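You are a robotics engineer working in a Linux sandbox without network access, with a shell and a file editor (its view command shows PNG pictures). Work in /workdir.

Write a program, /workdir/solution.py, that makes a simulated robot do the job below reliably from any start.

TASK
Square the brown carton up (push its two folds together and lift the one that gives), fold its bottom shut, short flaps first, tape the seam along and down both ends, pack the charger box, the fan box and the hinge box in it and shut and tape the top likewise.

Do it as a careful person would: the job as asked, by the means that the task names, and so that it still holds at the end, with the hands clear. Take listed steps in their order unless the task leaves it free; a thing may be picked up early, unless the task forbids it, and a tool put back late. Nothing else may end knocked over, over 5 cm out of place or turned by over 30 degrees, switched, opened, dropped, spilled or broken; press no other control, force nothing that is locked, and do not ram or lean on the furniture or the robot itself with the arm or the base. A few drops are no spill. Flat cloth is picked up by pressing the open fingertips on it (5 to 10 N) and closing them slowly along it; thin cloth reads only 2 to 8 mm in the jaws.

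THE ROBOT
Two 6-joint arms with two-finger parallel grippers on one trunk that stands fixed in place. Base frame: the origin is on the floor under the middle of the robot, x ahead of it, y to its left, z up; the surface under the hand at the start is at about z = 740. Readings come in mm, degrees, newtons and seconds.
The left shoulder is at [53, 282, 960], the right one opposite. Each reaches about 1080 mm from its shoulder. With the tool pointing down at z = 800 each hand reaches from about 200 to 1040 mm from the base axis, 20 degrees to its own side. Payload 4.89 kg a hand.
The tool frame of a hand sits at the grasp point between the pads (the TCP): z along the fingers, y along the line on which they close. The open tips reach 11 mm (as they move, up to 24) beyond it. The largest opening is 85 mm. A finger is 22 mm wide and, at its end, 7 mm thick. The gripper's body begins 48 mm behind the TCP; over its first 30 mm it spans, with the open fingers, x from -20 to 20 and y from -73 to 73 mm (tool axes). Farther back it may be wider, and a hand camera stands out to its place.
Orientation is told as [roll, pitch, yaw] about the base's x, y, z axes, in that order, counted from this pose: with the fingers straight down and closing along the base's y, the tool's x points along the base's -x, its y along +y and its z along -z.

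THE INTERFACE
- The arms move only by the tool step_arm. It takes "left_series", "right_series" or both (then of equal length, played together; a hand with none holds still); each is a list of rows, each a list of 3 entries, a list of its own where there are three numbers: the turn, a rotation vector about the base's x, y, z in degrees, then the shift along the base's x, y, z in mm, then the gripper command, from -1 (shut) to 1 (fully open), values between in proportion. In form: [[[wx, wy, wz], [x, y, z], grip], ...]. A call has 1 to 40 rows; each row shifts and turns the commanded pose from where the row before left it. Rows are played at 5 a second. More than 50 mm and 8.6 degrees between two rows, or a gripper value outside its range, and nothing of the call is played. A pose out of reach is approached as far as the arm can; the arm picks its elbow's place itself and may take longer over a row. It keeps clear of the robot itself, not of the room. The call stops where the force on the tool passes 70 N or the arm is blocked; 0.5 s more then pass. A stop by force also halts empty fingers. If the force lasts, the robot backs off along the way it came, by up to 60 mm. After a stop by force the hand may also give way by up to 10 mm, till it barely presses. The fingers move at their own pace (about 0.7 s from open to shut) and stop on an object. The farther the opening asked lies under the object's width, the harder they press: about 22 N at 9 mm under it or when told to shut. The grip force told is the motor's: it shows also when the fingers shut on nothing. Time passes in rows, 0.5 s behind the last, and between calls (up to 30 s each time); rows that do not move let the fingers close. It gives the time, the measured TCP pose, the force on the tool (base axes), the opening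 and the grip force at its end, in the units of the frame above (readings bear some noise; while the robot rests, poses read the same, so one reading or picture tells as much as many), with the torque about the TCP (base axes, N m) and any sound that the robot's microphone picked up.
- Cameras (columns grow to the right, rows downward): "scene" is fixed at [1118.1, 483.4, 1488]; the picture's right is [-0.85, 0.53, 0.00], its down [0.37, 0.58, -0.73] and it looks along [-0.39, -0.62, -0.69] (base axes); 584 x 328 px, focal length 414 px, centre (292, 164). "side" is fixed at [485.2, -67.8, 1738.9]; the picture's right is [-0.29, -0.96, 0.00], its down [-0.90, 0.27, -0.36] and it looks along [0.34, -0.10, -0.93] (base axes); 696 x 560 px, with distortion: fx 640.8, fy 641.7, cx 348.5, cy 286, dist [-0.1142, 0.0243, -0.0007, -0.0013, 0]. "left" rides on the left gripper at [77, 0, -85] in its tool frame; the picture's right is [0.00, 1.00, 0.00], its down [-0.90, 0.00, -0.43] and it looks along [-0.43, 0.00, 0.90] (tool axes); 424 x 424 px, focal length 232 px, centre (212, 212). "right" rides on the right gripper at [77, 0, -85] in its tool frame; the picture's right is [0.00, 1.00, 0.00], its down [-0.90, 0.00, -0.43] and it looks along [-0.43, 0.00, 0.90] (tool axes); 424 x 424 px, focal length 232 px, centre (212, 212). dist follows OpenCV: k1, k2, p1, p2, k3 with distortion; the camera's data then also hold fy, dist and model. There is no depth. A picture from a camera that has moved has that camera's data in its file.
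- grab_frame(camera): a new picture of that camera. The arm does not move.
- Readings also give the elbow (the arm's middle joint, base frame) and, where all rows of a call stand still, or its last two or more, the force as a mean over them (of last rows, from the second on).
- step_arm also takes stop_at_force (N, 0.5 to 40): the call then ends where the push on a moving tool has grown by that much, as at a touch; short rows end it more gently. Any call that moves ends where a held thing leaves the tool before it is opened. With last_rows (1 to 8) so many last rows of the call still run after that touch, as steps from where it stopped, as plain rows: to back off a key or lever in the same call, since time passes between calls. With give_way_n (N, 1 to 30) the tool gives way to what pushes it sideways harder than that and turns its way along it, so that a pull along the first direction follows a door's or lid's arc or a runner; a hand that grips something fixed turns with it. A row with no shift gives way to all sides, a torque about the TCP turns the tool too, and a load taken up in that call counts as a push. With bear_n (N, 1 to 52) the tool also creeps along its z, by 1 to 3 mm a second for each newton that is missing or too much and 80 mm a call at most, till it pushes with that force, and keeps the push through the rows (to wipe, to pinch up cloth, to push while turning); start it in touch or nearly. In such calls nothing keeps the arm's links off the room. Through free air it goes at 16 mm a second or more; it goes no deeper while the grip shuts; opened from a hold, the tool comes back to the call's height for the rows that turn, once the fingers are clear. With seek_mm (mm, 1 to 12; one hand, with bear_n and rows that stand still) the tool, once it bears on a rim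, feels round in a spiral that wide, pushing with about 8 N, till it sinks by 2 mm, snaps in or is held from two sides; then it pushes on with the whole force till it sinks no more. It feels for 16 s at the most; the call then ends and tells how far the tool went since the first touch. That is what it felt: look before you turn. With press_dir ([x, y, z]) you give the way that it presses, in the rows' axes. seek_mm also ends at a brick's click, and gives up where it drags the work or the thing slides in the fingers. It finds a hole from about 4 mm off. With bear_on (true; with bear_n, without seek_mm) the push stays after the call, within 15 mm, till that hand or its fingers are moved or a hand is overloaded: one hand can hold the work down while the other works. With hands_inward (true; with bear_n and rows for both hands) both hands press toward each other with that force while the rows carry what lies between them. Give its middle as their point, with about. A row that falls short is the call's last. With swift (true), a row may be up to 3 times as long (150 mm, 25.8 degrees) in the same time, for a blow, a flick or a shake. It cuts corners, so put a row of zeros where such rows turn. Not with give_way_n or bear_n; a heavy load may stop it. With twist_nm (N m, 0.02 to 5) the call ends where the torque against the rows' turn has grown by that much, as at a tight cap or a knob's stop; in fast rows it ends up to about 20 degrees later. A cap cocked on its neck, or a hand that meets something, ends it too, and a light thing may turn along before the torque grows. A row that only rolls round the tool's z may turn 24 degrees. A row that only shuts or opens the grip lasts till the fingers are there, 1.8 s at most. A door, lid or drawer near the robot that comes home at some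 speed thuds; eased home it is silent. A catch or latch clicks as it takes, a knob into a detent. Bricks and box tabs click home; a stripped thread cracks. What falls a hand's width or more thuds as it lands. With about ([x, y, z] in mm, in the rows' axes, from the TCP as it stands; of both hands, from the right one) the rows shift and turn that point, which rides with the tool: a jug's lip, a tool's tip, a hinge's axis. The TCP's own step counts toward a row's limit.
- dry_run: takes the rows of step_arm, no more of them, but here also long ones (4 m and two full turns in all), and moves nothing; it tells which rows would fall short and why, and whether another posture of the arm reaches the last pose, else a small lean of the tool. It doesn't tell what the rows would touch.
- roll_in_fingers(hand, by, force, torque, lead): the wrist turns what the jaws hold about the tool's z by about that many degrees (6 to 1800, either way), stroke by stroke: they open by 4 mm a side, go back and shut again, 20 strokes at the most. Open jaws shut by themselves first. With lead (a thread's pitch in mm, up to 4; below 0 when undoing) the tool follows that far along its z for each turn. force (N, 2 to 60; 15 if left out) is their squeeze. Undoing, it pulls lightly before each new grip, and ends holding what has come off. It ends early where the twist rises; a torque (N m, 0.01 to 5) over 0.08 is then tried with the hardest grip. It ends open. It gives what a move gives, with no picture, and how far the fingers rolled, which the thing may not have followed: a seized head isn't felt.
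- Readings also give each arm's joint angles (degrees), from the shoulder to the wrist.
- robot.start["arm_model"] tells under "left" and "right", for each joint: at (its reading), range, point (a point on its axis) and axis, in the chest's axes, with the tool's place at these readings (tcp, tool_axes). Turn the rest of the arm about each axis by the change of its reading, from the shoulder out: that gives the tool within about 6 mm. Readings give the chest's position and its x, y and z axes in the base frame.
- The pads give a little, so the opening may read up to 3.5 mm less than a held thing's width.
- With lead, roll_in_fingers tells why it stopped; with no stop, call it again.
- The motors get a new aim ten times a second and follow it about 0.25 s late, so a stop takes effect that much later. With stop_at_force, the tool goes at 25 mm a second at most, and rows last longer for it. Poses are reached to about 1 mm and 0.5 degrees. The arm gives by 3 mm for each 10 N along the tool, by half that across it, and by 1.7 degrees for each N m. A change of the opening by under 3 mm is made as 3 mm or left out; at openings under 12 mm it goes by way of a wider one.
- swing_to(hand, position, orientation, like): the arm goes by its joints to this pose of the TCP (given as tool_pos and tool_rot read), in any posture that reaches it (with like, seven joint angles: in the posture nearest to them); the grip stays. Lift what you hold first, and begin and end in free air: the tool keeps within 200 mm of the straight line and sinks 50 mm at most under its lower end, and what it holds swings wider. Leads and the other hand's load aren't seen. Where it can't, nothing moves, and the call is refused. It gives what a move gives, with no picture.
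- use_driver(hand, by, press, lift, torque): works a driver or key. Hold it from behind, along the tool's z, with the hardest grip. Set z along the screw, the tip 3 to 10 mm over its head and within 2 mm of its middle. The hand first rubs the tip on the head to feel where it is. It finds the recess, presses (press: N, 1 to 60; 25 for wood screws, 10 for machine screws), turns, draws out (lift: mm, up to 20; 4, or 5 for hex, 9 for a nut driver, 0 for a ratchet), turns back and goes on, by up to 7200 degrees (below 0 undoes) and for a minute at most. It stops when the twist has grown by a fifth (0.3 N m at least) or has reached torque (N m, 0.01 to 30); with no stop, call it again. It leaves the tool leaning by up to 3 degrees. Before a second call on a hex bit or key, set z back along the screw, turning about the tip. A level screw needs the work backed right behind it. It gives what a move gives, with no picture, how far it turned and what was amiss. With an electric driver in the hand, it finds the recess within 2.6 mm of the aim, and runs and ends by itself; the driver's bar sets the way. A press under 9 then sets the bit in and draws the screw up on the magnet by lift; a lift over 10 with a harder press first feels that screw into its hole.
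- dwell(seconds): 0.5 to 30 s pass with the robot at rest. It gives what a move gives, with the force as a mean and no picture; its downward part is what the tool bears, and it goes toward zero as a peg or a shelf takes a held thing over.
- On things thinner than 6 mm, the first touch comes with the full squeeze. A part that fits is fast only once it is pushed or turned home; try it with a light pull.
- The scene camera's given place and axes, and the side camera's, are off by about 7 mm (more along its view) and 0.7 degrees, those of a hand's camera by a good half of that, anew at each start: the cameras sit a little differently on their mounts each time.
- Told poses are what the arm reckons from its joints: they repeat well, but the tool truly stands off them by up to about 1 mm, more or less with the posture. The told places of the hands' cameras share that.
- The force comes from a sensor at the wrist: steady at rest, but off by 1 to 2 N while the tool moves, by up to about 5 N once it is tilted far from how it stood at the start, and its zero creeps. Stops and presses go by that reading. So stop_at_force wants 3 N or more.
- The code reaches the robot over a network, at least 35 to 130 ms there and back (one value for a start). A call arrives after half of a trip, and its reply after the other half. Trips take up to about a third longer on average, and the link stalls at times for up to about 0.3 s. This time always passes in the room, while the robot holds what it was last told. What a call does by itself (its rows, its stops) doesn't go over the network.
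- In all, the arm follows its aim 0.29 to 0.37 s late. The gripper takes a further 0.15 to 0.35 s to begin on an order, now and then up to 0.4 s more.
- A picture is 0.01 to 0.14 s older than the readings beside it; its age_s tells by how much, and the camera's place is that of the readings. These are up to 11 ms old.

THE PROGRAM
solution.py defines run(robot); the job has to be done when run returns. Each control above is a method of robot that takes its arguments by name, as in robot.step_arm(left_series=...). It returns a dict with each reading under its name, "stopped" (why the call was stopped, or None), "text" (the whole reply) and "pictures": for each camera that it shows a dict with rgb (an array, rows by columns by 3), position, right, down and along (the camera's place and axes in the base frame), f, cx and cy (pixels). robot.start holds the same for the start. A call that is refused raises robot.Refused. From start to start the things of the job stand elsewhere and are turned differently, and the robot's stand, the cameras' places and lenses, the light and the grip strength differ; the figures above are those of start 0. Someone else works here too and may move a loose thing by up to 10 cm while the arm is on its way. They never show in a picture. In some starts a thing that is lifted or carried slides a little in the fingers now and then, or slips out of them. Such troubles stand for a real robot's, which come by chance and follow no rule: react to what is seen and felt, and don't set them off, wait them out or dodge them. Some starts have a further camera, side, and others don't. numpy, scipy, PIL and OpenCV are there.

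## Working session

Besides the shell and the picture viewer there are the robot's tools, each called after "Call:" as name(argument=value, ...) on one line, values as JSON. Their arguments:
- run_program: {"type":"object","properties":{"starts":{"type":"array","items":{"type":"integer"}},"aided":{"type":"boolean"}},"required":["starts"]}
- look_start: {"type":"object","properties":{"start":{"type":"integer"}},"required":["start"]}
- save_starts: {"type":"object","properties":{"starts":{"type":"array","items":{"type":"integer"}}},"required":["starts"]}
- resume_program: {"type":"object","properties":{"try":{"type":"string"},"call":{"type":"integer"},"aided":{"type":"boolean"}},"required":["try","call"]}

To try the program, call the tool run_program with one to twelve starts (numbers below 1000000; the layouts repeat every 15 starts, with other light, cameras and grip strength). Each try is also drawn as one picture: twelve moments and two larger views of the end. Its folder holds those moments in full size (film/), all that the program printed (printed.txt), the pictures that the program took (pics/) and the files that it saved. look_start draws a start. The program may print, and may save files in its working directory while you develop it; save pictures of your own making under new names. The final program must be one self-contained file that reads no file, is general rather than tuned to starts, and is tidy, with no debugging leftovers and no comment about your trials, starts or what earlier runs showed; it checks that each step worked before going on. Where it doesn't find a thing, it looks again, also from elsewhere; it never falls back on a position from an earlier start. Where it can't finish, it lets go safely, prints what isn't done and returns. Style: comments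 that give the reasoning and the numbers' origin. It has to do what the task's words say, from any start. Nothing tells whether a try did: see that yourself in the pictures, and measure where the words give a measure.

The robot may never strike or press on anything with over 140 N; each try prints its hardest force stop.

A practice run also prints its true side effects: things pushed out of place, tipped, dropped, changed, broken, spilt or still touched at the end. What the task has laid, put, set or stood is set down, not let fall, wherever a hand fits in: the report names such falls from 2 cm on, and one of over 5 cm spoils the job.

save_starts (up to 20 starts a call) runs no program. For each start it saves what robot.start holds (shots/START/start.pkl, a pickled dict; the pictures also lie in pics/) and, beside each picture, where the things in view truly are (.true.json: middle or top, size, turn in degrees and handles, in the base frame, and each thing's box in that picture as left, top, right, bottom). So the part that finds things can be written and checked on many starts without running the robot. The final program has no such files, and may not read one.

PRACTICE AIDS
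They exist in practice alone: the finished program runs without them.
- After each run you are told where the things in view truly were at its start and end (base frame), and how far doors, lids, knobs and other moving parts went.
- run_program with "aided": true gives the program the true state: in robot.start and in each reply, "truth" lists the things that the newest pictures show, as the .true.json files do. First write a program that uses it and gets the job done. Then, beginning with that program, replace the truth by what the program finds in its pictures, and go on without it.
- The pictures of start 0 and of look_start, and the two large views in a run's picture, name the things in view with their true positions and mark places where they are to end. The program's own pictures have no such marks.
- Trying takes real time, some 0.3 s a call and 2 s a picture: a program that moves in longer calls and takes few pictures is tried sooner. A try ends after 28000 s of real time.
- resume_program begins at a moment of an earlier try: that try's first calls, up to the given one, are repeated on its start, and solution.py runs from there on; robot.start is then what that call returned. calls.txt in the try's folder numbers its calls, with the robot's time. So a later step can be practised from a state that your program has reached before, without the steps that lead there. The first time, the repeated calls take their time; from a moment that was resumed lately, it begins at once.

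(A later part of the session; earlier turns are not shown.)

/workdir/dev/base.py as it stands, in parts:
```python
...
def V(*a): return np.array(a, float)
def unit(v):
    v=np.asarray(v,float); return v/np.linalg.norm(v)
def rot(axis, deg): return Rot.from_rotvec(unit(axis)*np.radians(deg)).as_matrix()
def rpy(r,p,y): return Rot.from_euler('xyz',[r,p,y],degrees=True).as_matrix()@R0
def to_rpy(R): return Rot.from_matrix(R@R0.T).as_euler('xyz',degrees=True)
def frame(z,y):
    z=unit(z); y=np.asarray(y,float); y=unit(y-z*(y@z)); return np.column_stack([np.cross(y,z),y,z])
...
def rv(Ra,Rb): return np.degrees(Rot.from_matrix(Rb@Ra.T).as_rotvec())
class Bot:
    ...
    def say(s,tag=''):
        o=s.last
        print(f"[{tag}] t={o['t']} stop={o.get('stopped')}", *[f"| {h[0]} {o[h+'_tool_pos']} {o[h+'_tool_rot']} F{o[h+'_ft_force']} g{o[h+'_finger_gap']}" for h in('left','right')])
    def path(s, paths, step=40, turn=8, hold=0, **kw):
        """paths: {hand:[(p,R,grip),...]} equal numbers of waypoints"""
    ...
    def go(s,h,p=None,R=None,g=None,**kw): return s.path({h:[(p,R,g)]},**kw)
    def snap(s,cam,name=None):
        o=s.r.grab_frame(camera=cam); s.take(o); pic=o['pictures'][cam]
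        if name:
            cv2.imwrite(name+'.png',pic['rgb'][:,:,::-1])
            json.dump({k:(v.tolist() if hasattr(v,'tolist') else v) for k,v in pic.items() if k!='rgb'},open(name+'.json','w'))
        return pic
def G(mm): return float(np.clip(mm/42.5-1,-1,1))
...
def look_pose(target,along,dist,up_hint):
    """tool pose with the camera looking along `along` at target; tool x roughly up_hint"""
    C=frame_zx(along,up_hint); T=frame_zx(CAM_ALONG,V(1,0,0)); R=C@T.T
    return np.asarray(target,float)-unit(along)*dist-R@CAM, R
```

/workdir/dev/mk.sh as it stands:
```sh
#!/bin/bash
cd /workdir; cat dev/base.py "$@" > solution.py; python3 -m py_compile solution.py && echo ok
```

```bash
cd /workdir; ls -R runs/003_start0; cut -c1-900 runs/003_start0/printed.txt; cat runs/003_start0/calls.txt | cut -c1-200
```

```text
runs/003_start0:
calls.txt
film
film.png
g0.json
g0.png
g1.json
g1.png
g2.json
g2.png
g3.json
g3.png
g4.json
g4.png
g5.json
g5.png
pics
printed.txt
solution.py

runs/003_start0/film:
00_0s.png
01_0s.png
02_6s.png
03_6s.png
04_6s.png
05_6s.png
06_12s.png
07_12s.png
08_12s.png
09_12s.png
10_12s.png
11_12s.png

runs/003_start0/pics:
000_left.json
000_left.png
000_right.json
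000_right.png
000_scene.json
000_scene.png
000_side.json
000_side.png
002_right.json
002_right.png
004_right.json
004_right.png
006_right.json
006_right.png
009_right.json
009_right.png
011_right.json
011_right.png
013_right.json
013_right.png
/workdir/runs/003_start0 ['.link', 'solution.py', 'printed.txt', 'pics']
t: 2.1
left_tool_pos: [670.2, 255.9, 1038.6]
left_tool_rot: [-0.1, 0.0, 0.0]
left_ft_force: [-0.1, -0.9, 0.1]
left_torque: [0.14, -0.02, 0.01]
left_finger_gap: 85.2
left_grasp_force: 0.0
left_joint angles: [2.8, 18.4, 0.0, 83.7, 102.2, 90.0, 2.8]
left_elbow: [194.1, 406.0, 1363.2]
right_tool_pos: [760.3, -559.7, 979.8]
right_tool_rot: [0.1, 0.1, 0.0]
right_ft_force: [-0.4, -0.3, -0.1]
right_torque: [0.05, -0.05, -0.01]
right_finger_gap: 85.2
right_grasp_force: 0.0
right_joint angles: [-22.1, 31.6, 0.0, 73.2, 104.6, 89.9, -22.2]
right_elbow: [269.0, -497.9, 1322.1]
right joints allow a turn about the tool's z of: [190.0, -150.0]
chest position: [-0.1, 0.1, 959.9]
chest axes: [[1.0, -0.0001, 0.0001], [0.0001, 1.0, -0.0001], [-0.0001, 0.0001, 1.0]]
dict_keys(['stopped', 'text', 't', 'left_tool_pos', 'left_tool_rot', 'left_ft_force', 'left_torque', 'left_finger_gap', 'left_grasp_force', 'left_joint angles', 'left_elbow', 'right_tool_pos', 'right_tool_rot', 'right_ft_force', 'right_torque', 'right_finger_gap', 'right_grasp_force', 'right_joint angles', 'right_elbow', "right joints allow a turn about the tool's z of", 'chest position', 'chest axes', 'truth', 'pictures']) dict_keys([])
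1.4152963161468506
1.7684767246246338
{'name': 'red tape gun', 'centre': [809.0, -573.0, 769.0], 'size': [307.0, 125.0, 58.0], 'yaw': 5.0, 'tilt': 0, 'foot_top_z': [740.0, 798.0], 'handles': [[717.0, -598.0, 769.0]]}
[ 841.8 -570.1  939.1] [-0.  25.5  5. ]
[0] t=3.8 stop=None | l [670.3, 256.0, 1038.6] [-0.1, 0.0, 0.0] F[0.6, -0.5, -0.6] g85.2 | r [836.4, -569.4, 940.7] [-0.4, 23.6, 4.6] F[-0.7, 0.6, 0.6] g85.2
[ 931.5 -562.3  849.1] [-0.  25.5  5. ]
[1] t=4.7 stop=None | l [670.4, 255.8, 1038.5] [0.0, 0.0, 0.0] F[0.7, -0.4, -0.3] g85.2 | r [837.1, -569.3, 937.6] [-0.3, 23.6, 4.6] F[0.1, 0.6, 0.5] g85.2
[ 926.6 -506.2  839.4] [-41.5  19.6 -11.6]
[2] t=6.0 stop=None | l [670.2, 256.3, 1038.7] [-0.1, 0.0, 0.0] F[-0.1, -0.4, -0.8] g85.2 | r [853.5, -556.1, 917.9] [-8.8, 23.4, 1.1] F[-0.2, 0.0, 0.6] g85.2
[ 799.7 -573.8  883.4] [  0.  -13.2   5. ]
[3] t=7.8 stop=None | l [670.3, 255.7, 1038.5] [-0.1, 0.1, 0.0] F[0.3, -0.8, -0.6] g85.2 | r [799.6, -573.8, 883.3] [-0.1, -13.1, 5.3] F[-0.2, -0.7, 1.0] g85.2
[ 782.1 -575.4  859.1] [-0.  25.5  5. ]
[4] t=9.6 stop=None | l [670.2, 256.1, 1038.7] [0.0, 0.0, 0.0] F[0.2, -0.9, -0.6] g85.2 | r [781.7, -574.8, 859.7] [0.1, 25.1, 5.1] F[-0.2, 1.6, 0.7] g85.2
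{
"brown carton": {
"name": "brown carton",
"centre": [
795.0,
-165.0,
742.0
],
"size": [
220.0,
101.0,
4.0
],
"yaw": -90.0,
"tilt": 0,
"foot_top_z": [
740.0,
743.0
]
},
"charger box": {
"name": "char
{'stopped': None, 'text': 'every row is in reach', 'every row is in reach': '', 'truth': [{'name': 'brown carton', 'centre': [795.0, -165.0, 742.0], 'size': [220.0, 101.0, 4.0], 'yaw': -90.0, 'tilt': 0, 'foot_top_z': [740.0, 743.0]}, {'name': 'charger box', 'centre': [682.0, 46.0, 758.0], 'size': [100.0, 55.0, 36.0], 'yaw': 109.0, 'tilt': 0, 'foot_top_z': [740.0, 776.0]}, {'name': 'brown carton inside', 'top': [750.0, -165.0, 818.0], 'size': [208.0, 138.0], 'yaw': -90.0}, {'name': 'fan box', 'centre': [1026.0, 4.0, 752.0], 'size': [80.0, 56.0, 24.0], 'yaw': 82.0, 'tilt': 0, 'foot_top_z': [740.0, 764.0]}, {'name': 'hinge box', 'centre': [956.0, 53.0, 753.0], 'size': [85.0, 42.0, 26.0], 'yaw': -87.0, 'tilt': 0, 'foot_top_z': [740.0, 766.0]}, {'name': 'brown carton back bottom flap', 'centre': [706.0, -315.0, 751.0], 'handles': [[676.0, -351.0, 751.0]], 'moves': 'turns', 'axis': [0.0, -1.0,
1 2.1 s step_arm
2 2.1 s grab_frame
3 3.8 s step_arm
4 3.8 s grab_frame
5 4.7 s step_arm
6 4.7 s grab_frame
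7 6.0 s step_arm
8 6.0 s grab_frame
9 7.8 s step_arm
10 7.9 s grab_frame
11 9.6 s step_arm
12 9.6 s grab_frame
13 12.1 s step_arm
14 12.2 s dry_run
```

```bash
cd /workdir; cat > dev/mo.py <<'EOF'
#!/usr/bin/env python3
"""mo.py out cols scale files... : montage"""
import sys,cv2,numpy as np,os
out,n,sc=sys.argv[1],int(sys.argv[2]),float(sys.argv[3]); fs=sys.argv[4:]
ims=[]
for f in fs:
    im=cv2.imread(f); im=cv2.resize(im,None,fx=sc,fy=sc,interpolation=cv2.INTER_CUBIC if sc>1 else cv2.INTER_AREA)
    m=im.mean()
    if m<110: im=(255*(im/255.)**0.75).astype(np.uint8)
    cv2.putText(im,os.path.basename(f)[:-4],(4,16),0,0.55,(0,255,0),1); ims.append(im)
H=max(i.shape[0] for i in ims); W=max(i.shape[1] for i in ims)
ims=[cv2.copyMakeBorder(i,0,H-i.shape[0],0,W-i.shape[1],cv2.BORDER_CONSTANT) for i in ims]
while len(ims)%n: ims.append(np.zeros_like(ims[0]))
cv2.imwrite(out,np.vstack([np.hstack(ims[i:i+n]) for i in range(0,len(ims),n)]))
EOF
chmod +x dev/mo.py; dev/mo.py tmp/a.png 2 2 runs/003_start0/g{1,3,4,5}.png
```

```text
(no output)
```

View /workdir/tmp/a.png

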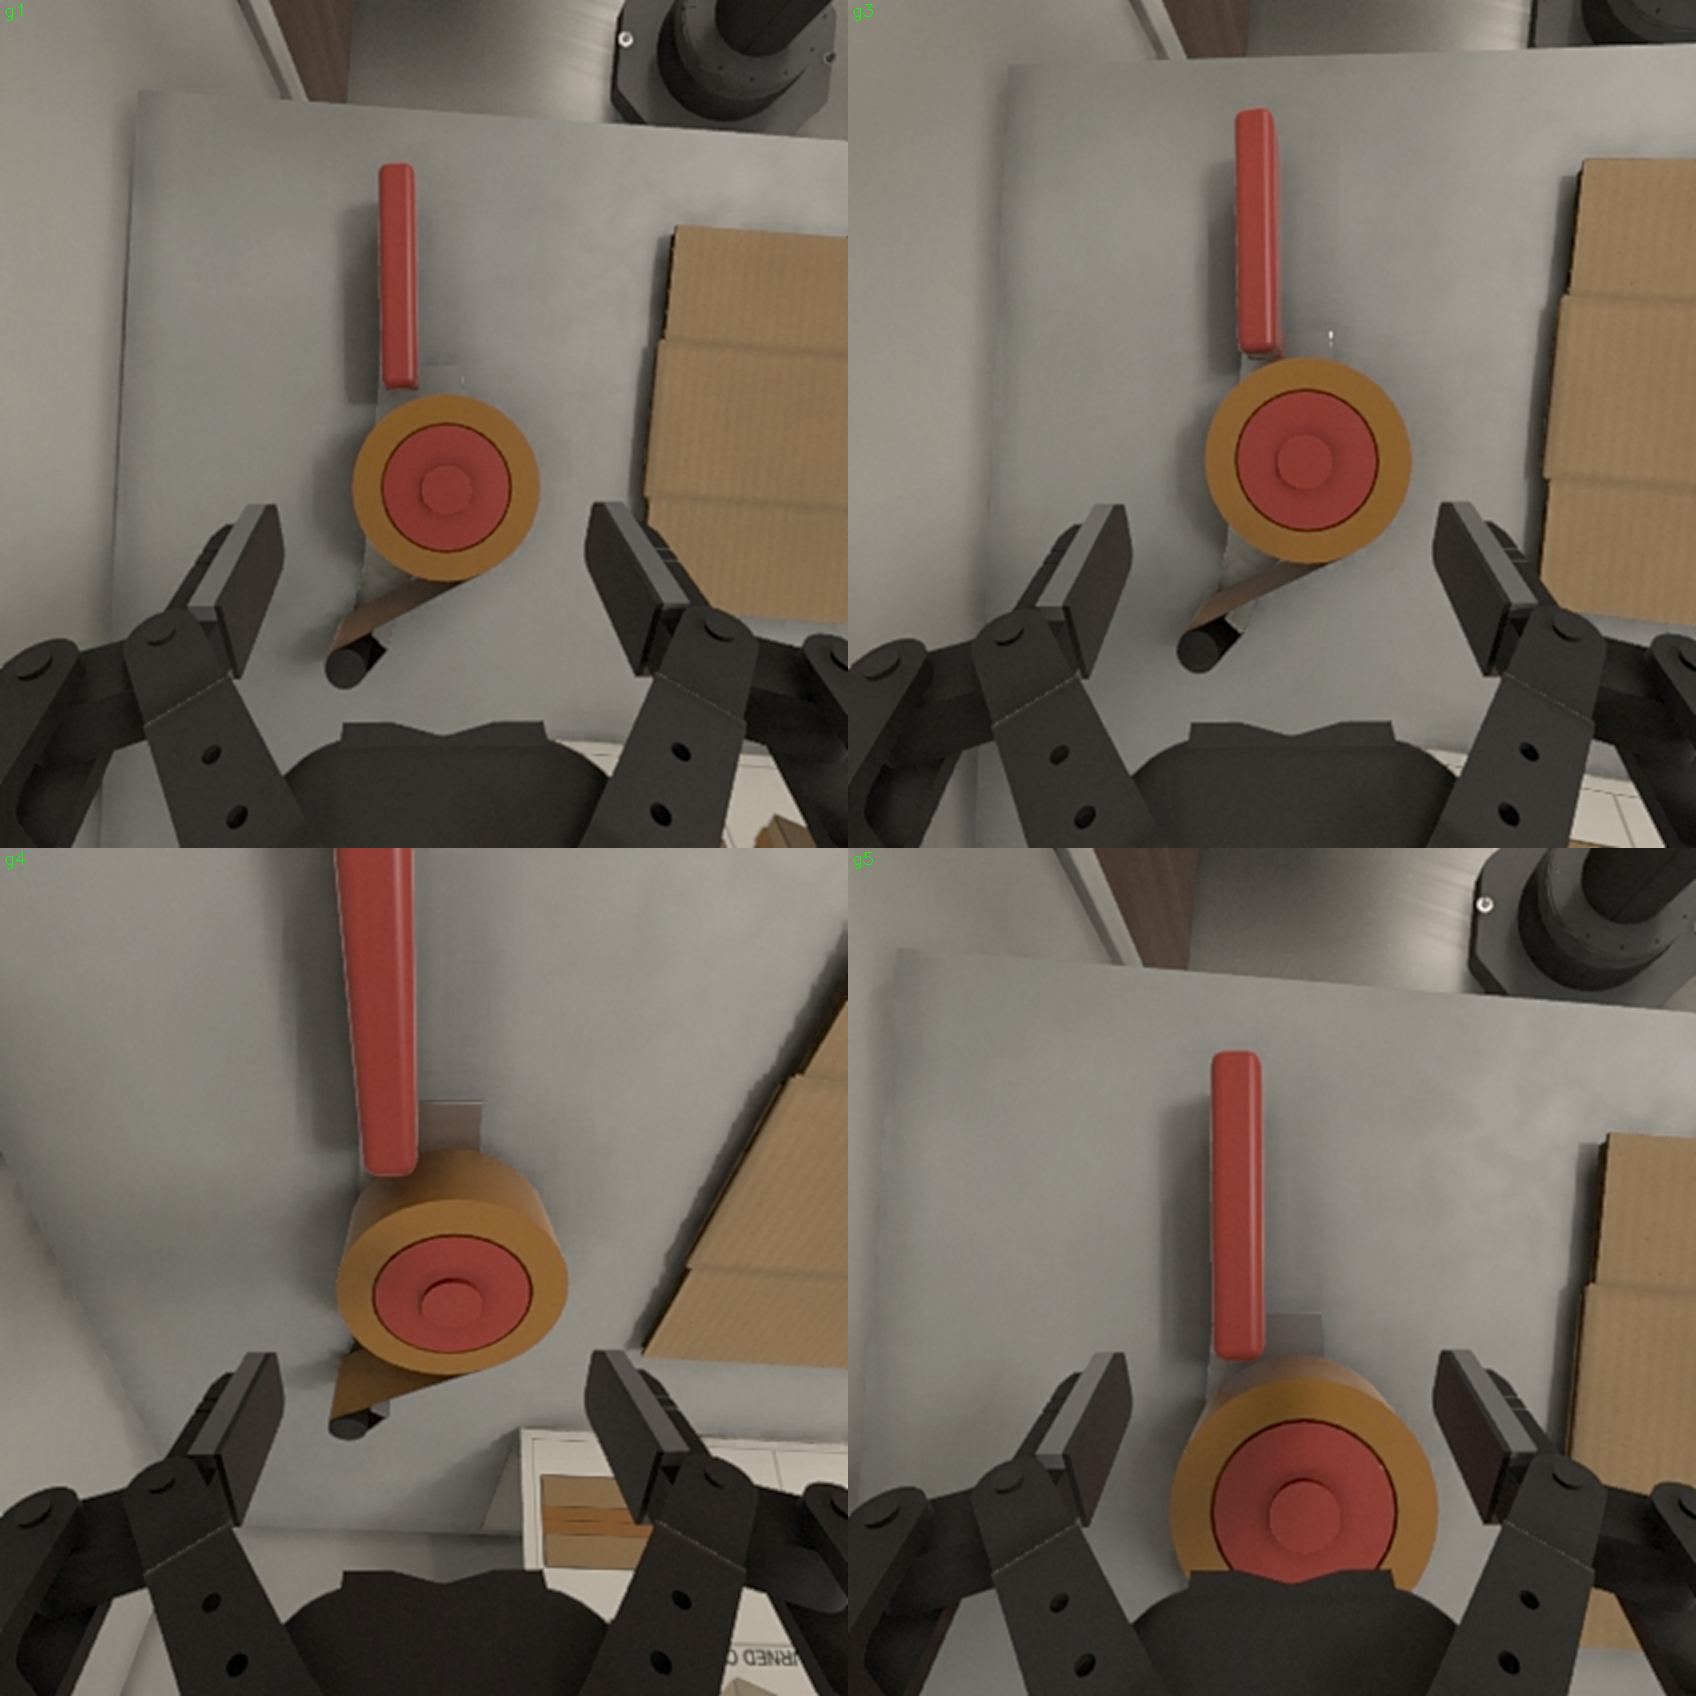

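```bash
cd /workdir
cat > dev/kin.py <<'EOF'
class Arm:
    """Kinematics of one arm from the start's arm_model."""
    def __init__(s, model, chest):
        keep=[0,1,3,4,5,6]
        s.at=np.array(model['at'])[keep]; s.range=np.array(model['range'])[keep]
        s.pt=np.array(model['point'])[keep]+chest; s.ax=np.array([unit(a) for a in np.array(model['axis'])[keep]])
        s.tcp=np.array(model['tcp'])+chest
        U,_,Wt=np.linalg.svd(np.array(model['tool_axes']).T); s.R=U@Wt
    def fk(s,q):
        R=np.eye(3); t=np.zeros(3); pts=[];axs=[]
        for i in range(6):
            pts.append(R@s.pt[i]+t); axs.append(R@s.ax[i])
            a=s.ax[i]; th=np.radians(q[i]-s.at[i]); K=np.array([[0,-a[2],a[1]],[a[2],0,-a[0]],[-a[1],a[0],0]])
            Ri=np.eye(3)+np.sin(th)*K+(1-np.cos(th))*K@K
            t=t+R@(s.pt[i]-Ri@s.pt[i]); R=R@Ri
        return R@s.tcp+t,R@s.R,np.array(pts),np.array(axs)
    def ik(s,p,R,q,it=60):
        q=np.array(q,float)
        for _ in range(it):
            pp,RR,pts,axs=s.fk(q)
            e=np.r_[p-pp,np.radians(rv(RR,R))*300]
            if np.linalg.norm(e)<0.3: break
            J=np.vstack([np.cross(axs,pp-pts).T,axs.T*300])
            dq=np.degrees(J.T@np.linalg.solve(J@J.T+100*np.eye(6),e))
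            dq*=min(1,15/np.abs(dq).max()); q=np.clip(q+dq,s.range[:,0],s.range[:,1])
        return q,np.linalg.norm(e)
    def follow(s,q,poses):
        out=[]
        for p,R in poses:
            p0,Ra=s.fk(q)[:2]; a=rv(Ra,R); n=int(max(1,np.linalg.norm(p-p0)/40,np.linalg.norm(a)/8)); worst=0
            for k in range(1,n+1):
                q,e=s.ik(p0+(p-p0)*k/n,Rot.from_rotvec(np.radians(a*k/n)).as_matrix()@Ra,q); worst=max(worst,e)
            out.append((q,worst))
        return out
EOF
cat > dev/off.py <<'EOF'
import pickle
exec(open('/workdir/dev/base.py').read()); exec(open('/workdir/dev/kin.py').read())
d0=pickle.load(open('/workdir/shots/0/start.pkl','rb'))
A={h:Arm(d0['arm_model'][h],np.array(d0['chest position'])) for h in('left','right')}
EOF
cat > tmp/k.py <<'EOF'
exec(open('/workdir/dev/off.py').read())
a=A['right']
print(a.fk([-22.1,31.6,73.2,104.6,89.9,-22.2])[0], a.ik(V(841.8,-570.1,939.1),rpy(0,25.5,5),a.at))
# reach map
for name,R in [('down',rpy(0,0,0)),('fwd45',rpy(0,-45,0)),('fwd90',rpy(0,-90,0)),('inward90',rpy(90,0,0)),('inward45',rpy(45,0,0))]:
  for z in (760,900,1050):
    s=''
    for y in (-600,-400,-200,0,100):
        xs=[x for x in range(500,1250,25) if a.follow(a.at,[(V(x,y,z),R)])[0][1]<1]
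        s+=f' y{y}:{xs[0] if xs else None}-{xs[-1] if xs else None}'
    print(name,z,s)
EOF
time python3 tmp/k.py
cat > dev/e2.py <<'EOF'
def run(robot):
    b=Bot(robot)
    b.go('right',V(700,-560,980),rpy(0,0,0)); b.snap('right')
    T=b.truth['red tape gun']
    g=V(*T['centre']); yaw=T['yaw']; u=rot((0,0,1),yaw)@V(1,0,0); w=np.cross(V(0,0,1),u); hd=V(*T['handles'][0])
    R=rpy(0,0,yaw); p=hd+u*25
    b.go('right',p+V(0,0,80),R,G(50)); b.go('right',p,R); b.say('at')
    for g_ in (20,12,6,0):
        o=b.go('right',g=G(g_),hold=2); print(g_,o['right_finger_gap'],o['right_grasp_force'])
    o=b.go('right',p+V(0,0,100),step=20,hold=3); print(o['right_ft_force'],o['right_torque'],o['right_finger_gap'],o['right_grasp_force'])
    b.snap('right','h0'); print(b.truth['red tape gun'])
    b.go('right',V(640,-300,980),rpy(0,0,45)); b.snap('right'); print(b.truth['red tape gun'])
    u=rot((0,0,1),45)@V(1,0,0); w=np.cross(V(0,0,1),u)
    tip=V(640,-300,980)+u*205-w*22
    for i,(al,d) in enumerate([((0,0,-1),190),((0,-1,-0.5),170),((0,-1,0),170)]):
        p,R=look_pose(tip,al,d,V(0,-1,0) if i==0 else V(0,0,-1)); print(p,to_rpy(R))
    for i,(al,d,up) in enumerate([((0.2,-0.3,-1),170,V(0,-1,0)),((0,-1,-0.7),170,V(-1,0,0)),((0.0,-1,0),170,V(-1,0,0))]):
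        p,R=look_pose(tip,al,d,up); print(p,to_rpy(R))
        b.go('left',p,R); b.say(i); b.snap('left',f'h{i+1}')
    for i,yw in enumerate((90,135,170)):
        u=rot((0,0,1),yw)@V(1,0,0); w=np.cross(V(0,0,1),u)
        b.go('right',tip-V(0,20,0)-u*205+w*22,rpy(0,0,yw)); b.say(yw); b.snap('left',f'h{i+4}'); print(b.truth['red tape gun'])
EOF
dev/mk.sh dev/kin.py dev/e2.py
```

```text
[ 759.9 -559.1  979.4] (array([-17.7,  80.4,   2. ,  40.4,  99.5, -20.8]), np.float64(154.9914681647033))
down 760  y-600:500-950 y-400:500-975 y-200:500-950 y0:500-875 y100:500-825
down 900  y-600:500-925 y-400:500-950 y-200:500-925 y0:500-850 y100:500-800
down 1050  y-600:500-875 y-400:500-900 y-200:500-875 y0:500-800 y100:500-725
fwd45 760  y-600:500-1100 y-400:500-1100 y-200:500-1075 y0:500-1000 y100:500-950
fwd45 900  y-600:500-1100 y-400:500-1125 y-200:500-1100 y0:500-1025 y100:500-950
fwd45 1050  y-600:500-1075 y-400:500-1100 y-200:500-1075 y0:500-1000 y100:500-925
fwd90 760  y-600:700-1050 y-400:725-1050 y-200:675-1025 y0:500-925 y100:500-850
fwd90 900  y-600:625-1075 y-400:675-1100 y-200:600-1075 y0:500-975 y100:500-925
fwd90 1050  y-600:500-1100 y-400:525-1125 y-200:500-1100 y0:500-1000 y100:500-925
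inward90 760  y-600:500-750 y-400:500-850 y-200:500-875 y0:500-800 y100:500-775
inward90 900  y-600:500-750 y-400:500-850 y-200:500-875 y0:500-850 y100:500-800
inward90 1050  y-600:500-725 y-400:500-825 y-200:500-850 y0:500-850 y100:500-825
inward45 760  y-600:500-900 y-400:500-950 y-200:500-975 y0:500-950 y100:500-900
inward45 900  y-600:500-875 y-400:500-950 y-200:500-975 y0:500-925 y100:500-900
inward45 1050  y-600:500-825 y-400:500-900 y-200:500-925 y0:500-900 y100:500-875
ok
real	1m11.490s
user	1m11.509s
sys	0m0.084s
```

Call:
run_program(starts=[0], aided=true)

```text
start 0: the program ran to its end; ended at 30 s after 24 calls; force stops 0; side effects: tape gun is still touched; picture: runs/004_start0/film.png
truly, at the start (base frame, mm): brown carton middle [795.0, -165.0, 742.0], turned -90.0 degrees; charger box middle [682.0, 46.0, 758.0], turned 109.0 degrees; brown carton inside top [750.0, -165.0, 818.0], turned -90.0 degrees; fan box middle [1026.0, 4.0, 752.0], turned 82.0 degrees; hinge box middle [956.0, 53.0, 753.0], turned -87.0 degrees; brown carton back bottom flap middle [706.0, -315.0, 751.0], turned to 0.0 degrees (shut 90.0, open 0.0); brown carton back wall middle [795.0, -315.0, 751.0], turned to 178.0 degrees (shut 90.0, open 0.0); brown carton front bottom flap middle [706.0, -165.0, 742.0], turned to 0.0 degrees (shut 90.0, open 0.0); green plug middle [836.0, 160.0, 746.0], turned 1.0 degrees; brown carton left bottom flap middle [710.0, -130.0, 748.0], turned to 0.0 degrees (shut 90.0, open 0.0); white plug middle [866.0, 184.0, 746.0], turned 1.0 degrees; brown carton back top flap middle [884.0, -315.0, 751.0], turned to 0.0 degrees (shut 90.0, open 0.0); brown carton left wall middle [795.0, -130.0, 748.0], turned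 to 2.0 degrees (shut 90.0, open 0.0); red plug middle [894.0, 152.0, 747.0], turned 179.0 degrees; yellow plug middle [926.0, 184.0, 746.0], turned 1.0 degrees; brown carton front top flap middle [884.0, -165.0, 742.0], turned to 0.0 degrees (shut 90.0, open 0.0)
truly, at the end (base frame, mm): brown carton middle [795.0, -165.0, 742.0], turned -90.0 degrees; charger box middle [682.0, 46.0, 758.0], turned 109.0 degrees; brown carton inside top [750.0, -165.0, 818.0], turned -90.0 degrees; fan box middle [1026.0, 4.0, 752.0], turned 82.0 degrees; hinge box middle [956.0, 53.0, 753.0], turned -87.0 degrees; red tape gun middle [880.0, -303.0, 938.0], turned 142.0 degrees; brown carton back top flap middle [884.0, -315.0, 751.0], turned to 0.0 degrees (shut 90.0, open 0.0); carton leaflet middle [1119.0, -270.0, 873.0], turned -90.0 degrees; brown carton left wall middle [795.0, -130.0, 748.0], turned to 2.0 degrees (shut 90.0, open 0.0); brown carton left top flap middle [880.0, -130.0, 748.0], turned to 0.0 degrees (shut 90.0, open 0.0); brown carton front top flap middle [884.0, -165.0, 742.0], turned to 0.0 degrees (shut 90.0, open 0.0); brown carton back wall middle [795.0, -315.0, 751.0], turned to 178.0 degrees (shut 90.0, open 0.0); brown carton left bottom flap middle [710.0, -130.0, 748.0], turned to 0.0 degrees (shut 90.0, open 0.0); brown carton front bottom flap middle [706.0, -165.0, 742.0], turned to 0.0 degrees (shut 90.0, open 0.0); brown carton back bottom flap middle [706.0, -315.0, 751.0], turned to 0.0 degrees (shut 90.0, open 0.0); green plug middle [836.0, 160.0, 746.0], turned 1.0 degrees
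truly, parts that move: brown carton back bottom flap turns from 90 (shut) to 0 (open) degrees: 0 at the start, 0 to 0 on the way, 0 at the end; brown carton back wall turns from 90 (shut) to 0 (open) degrees: 178 at the start, 178 to 178 on the way, 178 at the end; brown carton front bottom flap turns from 90 (shut) to 0 (open) degrees: 0 at the start, 0 to 0 on the way, 0 at the end; brown carton left bottom flap turns from 90 (shut) to 0 (open) degrees: 0 at the start, 0 to 0 on the way, 0 at the end; brown carton back top flap turns from 90 (shut) to 0 (open) degrees: 0 at the start, 0 to 0 on the way, 0 at the end; brown carton left wall turns from 90 (shut) to 0 (open) degrees: 2 at the start, 2 to 2 on the way, 2 at the end; brown carton front top flap turns from 90 (shut) to 0 (open) degrees: 0 at the start, 0 to 0 on the way, 0 at the end; brown carton right bottom flap turns from 90 (shut) to 0 (open) degrees: -0 at the start, -0 to -0 on the way, -0 at the end
[at] t=4.9 stop=None | l [670.2, 255.9, 1038.6] [-0.1, 0.0, 0.0] F[0.0, -0.9, 0.3] g85.2 | r [742.3, -596.4, 769.0] [-0.2, 0.0, 5.0] F[-0.5, -0.1, 0.6] g50.4
20 22.0 2.8
12 22.0 20.4
6 22.0 21.3
0 22.0 20.9
[-1.2, -0.6, -2.3] [-0.02, -0.01, 0.03] 22.0 20.9
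{'name': 'red tape gun', 'centre': [808.0, -573.0, 836.0], 'size': [307.0, 125.0, 58.0], 'yaw': 5.0, 'tilt': 29, 'foot_top_z': [735.0, 937.0], 'handles': [[729.0, -597.0, 882.0]]}
{'name': 'red tape gun', 'centre': [674.0, -240.0, 940.0], 'size': [307.0, 125.0, 58.0], 'yaw': 45.0, 'tilt': 36, 'foot_top_z': [827.0, 1054.0], 'handles': [[633.0, -306.0, 995.0]]}
[ 800.5 -137.6 1060.1] [-0.  25.5 90. ]
[ 800.5 -131.5 1036.4] [  0. -38. -90.]
[ 800.5 -110.5 1013. ] [  0.  -64.5 -90. ]
[ 791.  -122.  1027.5] [-15.   40.9  80. ]
[0] t=19.0 stop=None | l [791.1, -122.6, 1027.4] [-14.6, 40.8, 80.3] F[-0.5, -1.2, -2.1] g85.2 | r [640.1, -299.7, 980.2] [0.1, 0.1, 45.0] F[-0.4, -0.1, -3.3] g22.0
[ 833.5 -121.3 1014.5] [-57.7  14.3 -21.3]
[1] t=21.7 stop=None | l [823.4, -120.4, 1016.5] [-55.3, 24.6, -3.4] F[-1.2, -3.5, -4.2] g85.2 | r [640.3, -299.5, 980.1] [0.1, 0.1, 45.0] F[-0.4, 0.7, -2.8] g22.0
[ 833.5 -110.5  980. ] [-90.    0.  -25.5]
[2] t=23.2 stop=None | l [826.4, -115.5, 998.0] [-73.9, 13.9, -15.9] F[-0.8, -3.9, -4.3] g85.2 | r [640.2, -299.6, 980.2] [0.1, 0.1, 45.0] F[-0.7, 0.1, -3.3] g22.0
[90] t=25.2 stop=None | l [826.1, -115.6, 998.1] [-73.9, 13.9, -16.0] F[-1.2, -3.4, -5.0] g85.2 | r [778.7, -395.8, 980.4] [-0.2, -0.1, 90.1] F[-0.8, -0.2, -3.7] g22.0
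{'name': 'red tape gun', 'centre': [762.0, -330.0, 940.0], 'size': [307.0, 125.0, 58.0], 'yaw': 90.0, 'tilt': 36, 'foot_top_z': [826.0, 1054.0], 'handles': [[779.0, -406.0, 995.0]]}
[135] t=28.7 stop=None | l [826.1, -115.6, 997.9] [-73.9, 13.9, -16.0] F[-1.5, -4.0, -5.2] g85.2 | r [930.1, -351.8, 979.0] [0.4, -0.2, 134.6] F[-0.8, 0.3, -4.6] g22.0
{'name': 'red tape gun', 'centre': [871.0, -317.0, 939.0], 'size': [307.0, 125.0, 58.0], 'yaw': 135.0, 'tilt': 36, 'foot_top_z': [825.0, 1053.0], 'handles': [[937.0, -359.0, 994.0]]}
[170] t=29.8 stop=None | l [826.0, -115.5, 998.2] [-73.9, 13.9, -16.0] F[-1.4, -4.2, -4.6] g85.2 | r [942.2, -330.0, 979.0] [-0.2, 0.5, 141.7] F[-1.0, -0.6, -4.3] g22.0
{'name': 'red tape gun', 'centre': [880.0, -303.0, 938.0], 'size': [307.0, 125.0, 58.0], 'yaw': 142.0, 'tilt': 36, 'foot_top_z': [823.0, 1053.0], 'handles': [[950.0, -336.0, 994.0]]}
```

```bash
cd /workdir; dev/mo.py tmp/a.png 3 1.4 runs/004_start0/h{0,1,2,3,4,5}.png
```

```text
(no output)
```

View /workdir/tmp/a.png

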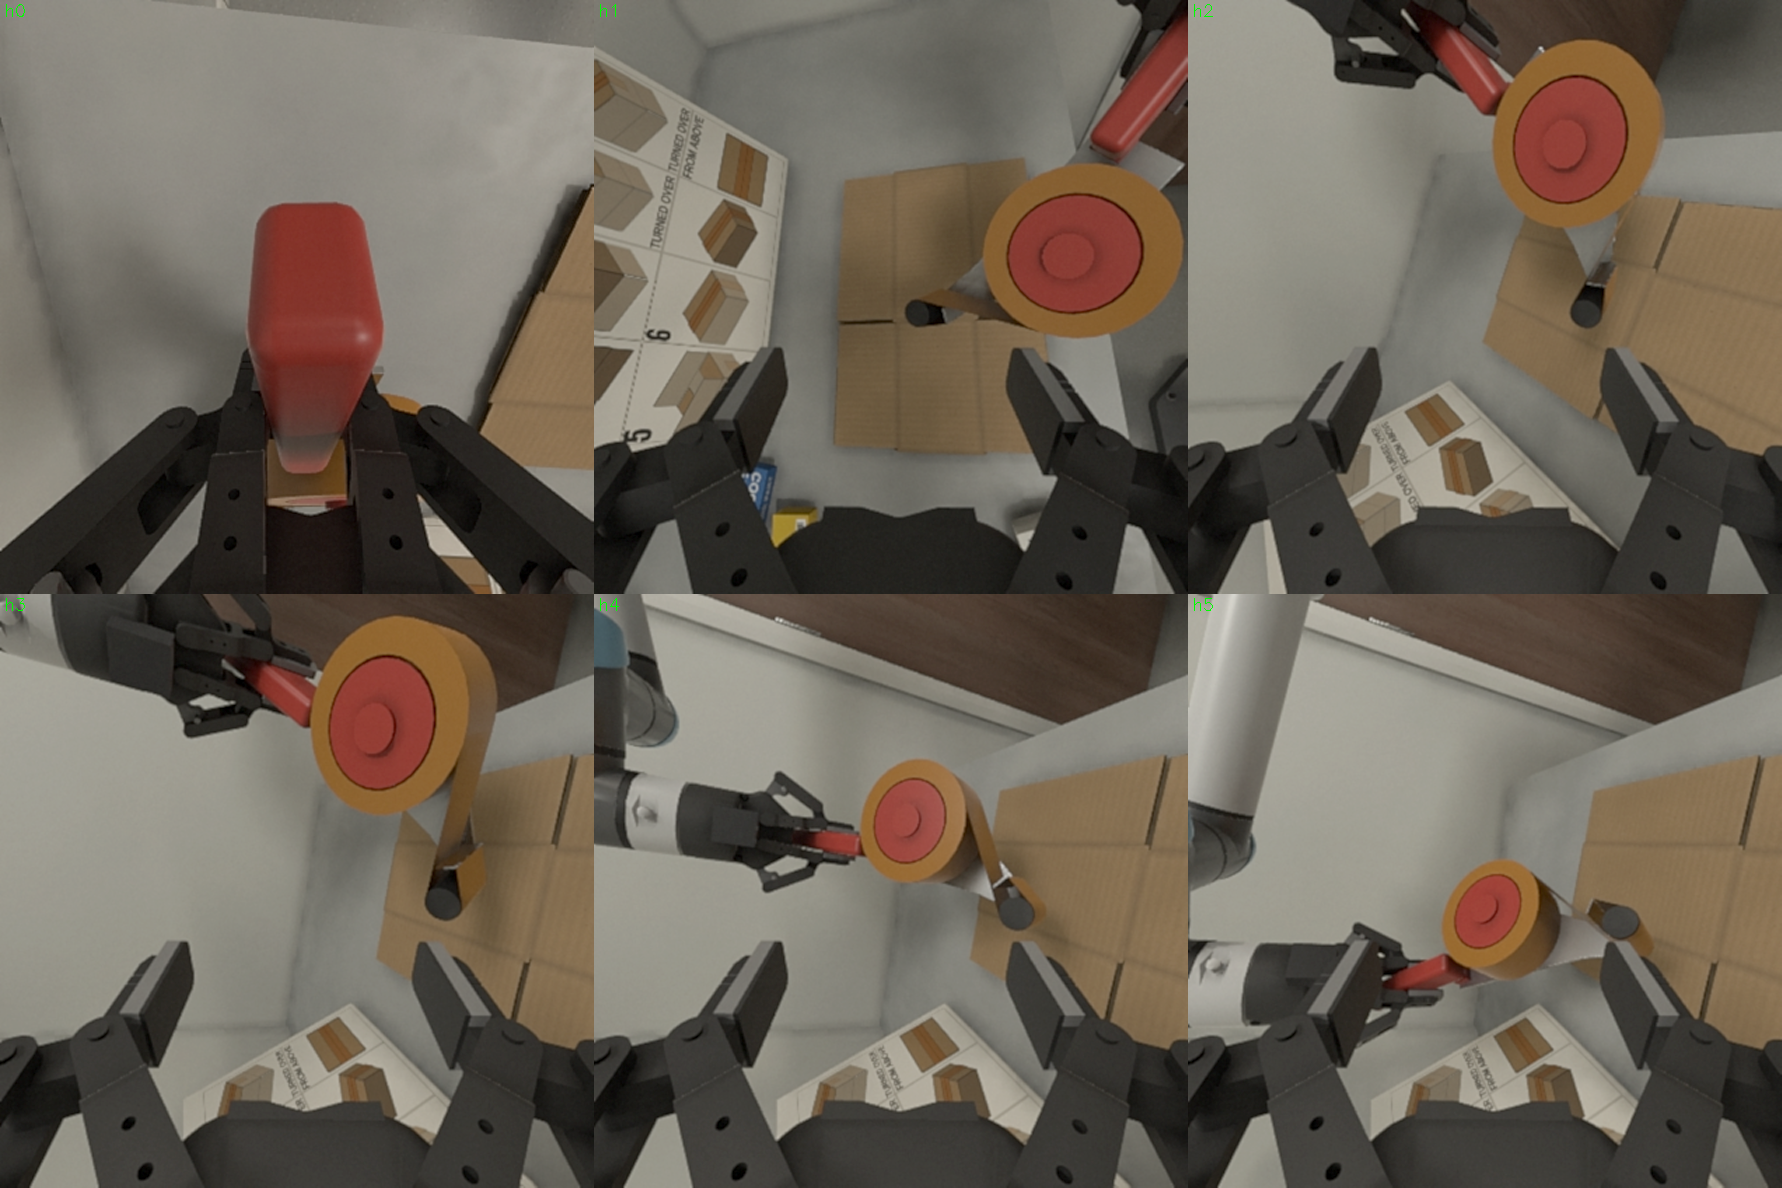

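View /workdir/runs/004_start0/film.png

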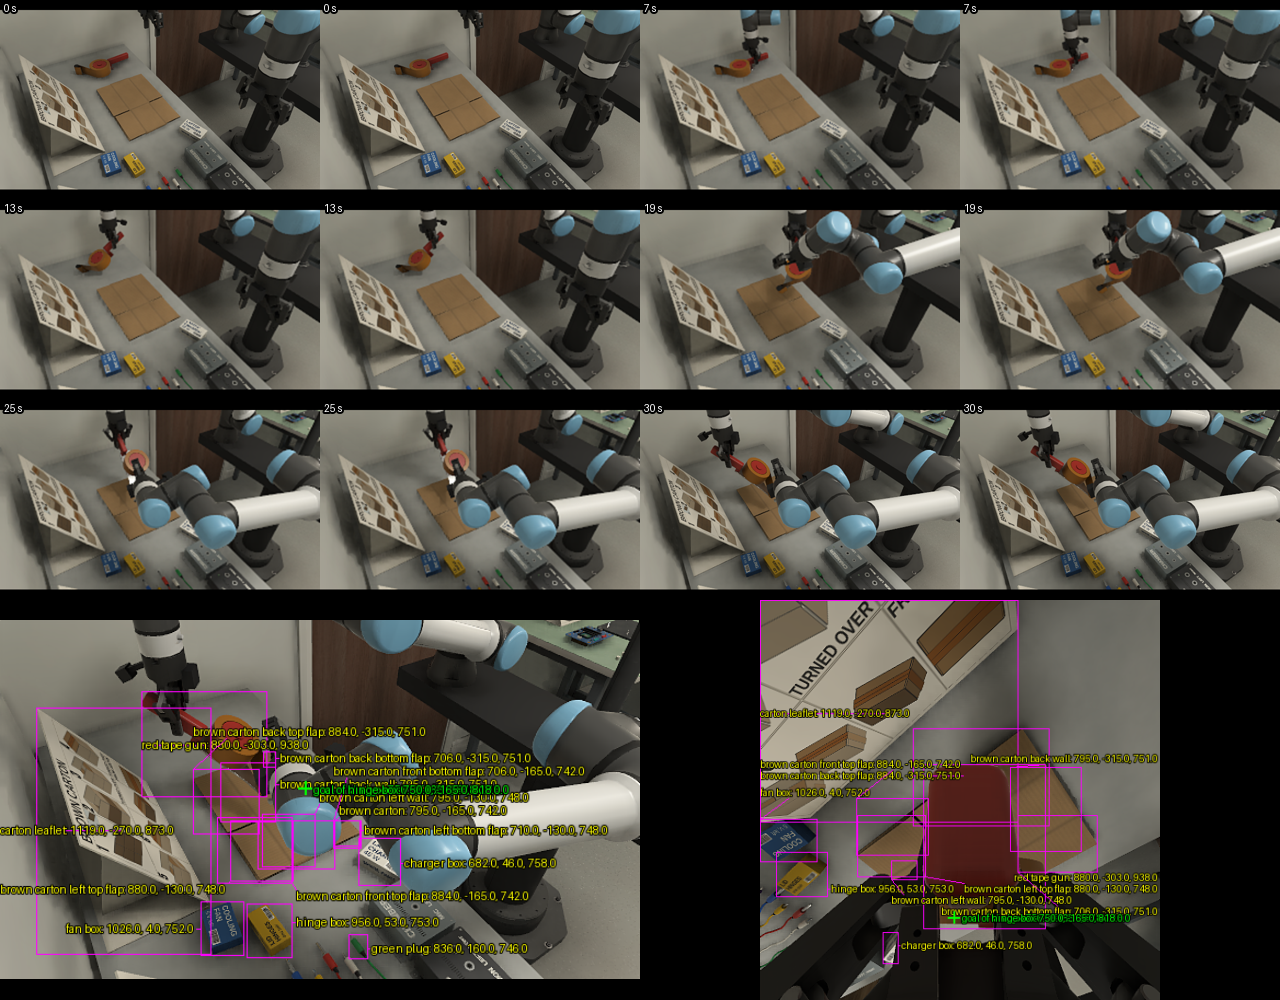

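```bash
cd /workdir; cat >> dev/base.py <<'EOF'
def carton(b,tag='',cams=('side',),name=None):
    b.truth={}
    for c in cams: b.snap(c,None if name is None else name+'_'+c)
    s=''
    T=b.truth.get('brown carton')
    if T: s+=f"c{T['centre']} yaw{T['yaw']} tilt{T['tilt']} "
    for n,t in sorted(b.truth.items()):
        if n.startswith('brown carton ') and 'now' in t: s+=''.join(w[0] if w not in('back',) else 'k' for w in n.split()[2:])+f"={t['now']:.0f} "
    print(f"  <{tag}> t={b.last['t']}",s,'| FL',b.last['left_ft_force'],'FR',b.last['right_ft_force'],b.last.get('stopped') or '')
EOF
cat > dev/e3.py <<'EOF'
def run(robot):
    b=Bot(robot)
    # close-ups of the gun head
    b.go('right',V(700,-560,980),rpy(0,0,0)); b.snap('right')
    T=b.truth['red tape gun']
    g=V(*T['centre']); yaw=T['yaw']; u=rot((0,0,1),yaw)@V(1,0,0); w=np.cross(V(0,0,1),u); hd=V(*T['handles'][0])
    head=g+u*135-w*45
    for i,(al,d,up) in enumerate([(V(0,0,-1)+u*0.25,170,-u),(V(0,0,-1)+u*0.35-w*0.6,160,-u)]):
        p,R=look_pose(head,al,d,up); b.go('right',p+V(0,0,50),R); b.go('right',p,R); b.say(i); b.snap('right',f'g{i}')
    b.go('right',V(760,-500,950),rpy(0,0,0))
    c=V(795,-55,740); s=V(0,-1,0); Z=V(0,0,1)
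    RL=frame(V(0,-0.17,-1),V(0,1,0)); RR=frame(V(0,0.6,-1),V(0,1,0))
    tl=lambda tip,R: tip-R[:,2]*24
    b.path({'left':[(tl(c-s*12+Z*80,RL),RL,-1),(tl(c-s*10+Z*3,RL),RL)],'right':[(tl(c+s*385+Z*80,RR),RR,-1),(tl(c+s*385+Z*5.5,RR),RR)]},step=20)
    carton(b,'pre',name='s0'); b.say()
    for ss in (370,360,350):
        b.go('right',tl(c+s*ss+Z*5.5,RR),step=4); carton(b,ss)
    for a in (15,30,45,60,75,90):
        A_=np.radians(a); tip=c+s*(220+125*np.cos(A_)+8*np.sin(A_))+Z*(125*np.sin(A_)-4*np.cos(A_))
        R=frame(V(0,np.sin(np.radians(31+a*0.3)),-np.cos(np.radians(31+a*0.3))),V(0,1,0))
        b.go('right',tl(tip,R),R,step=10); carton(b,a,name=f's{a}',cams=('scene',))
    b.go('right',b.p('right')+s*60,step=5); carton(b,'back',name='sb',cams=('scene',))
    robot.dwell(seconds=5); carton(b,'later')
EOF
dev/mk.sh dev/kin.py dev/e3.py
```

```text
ok
```

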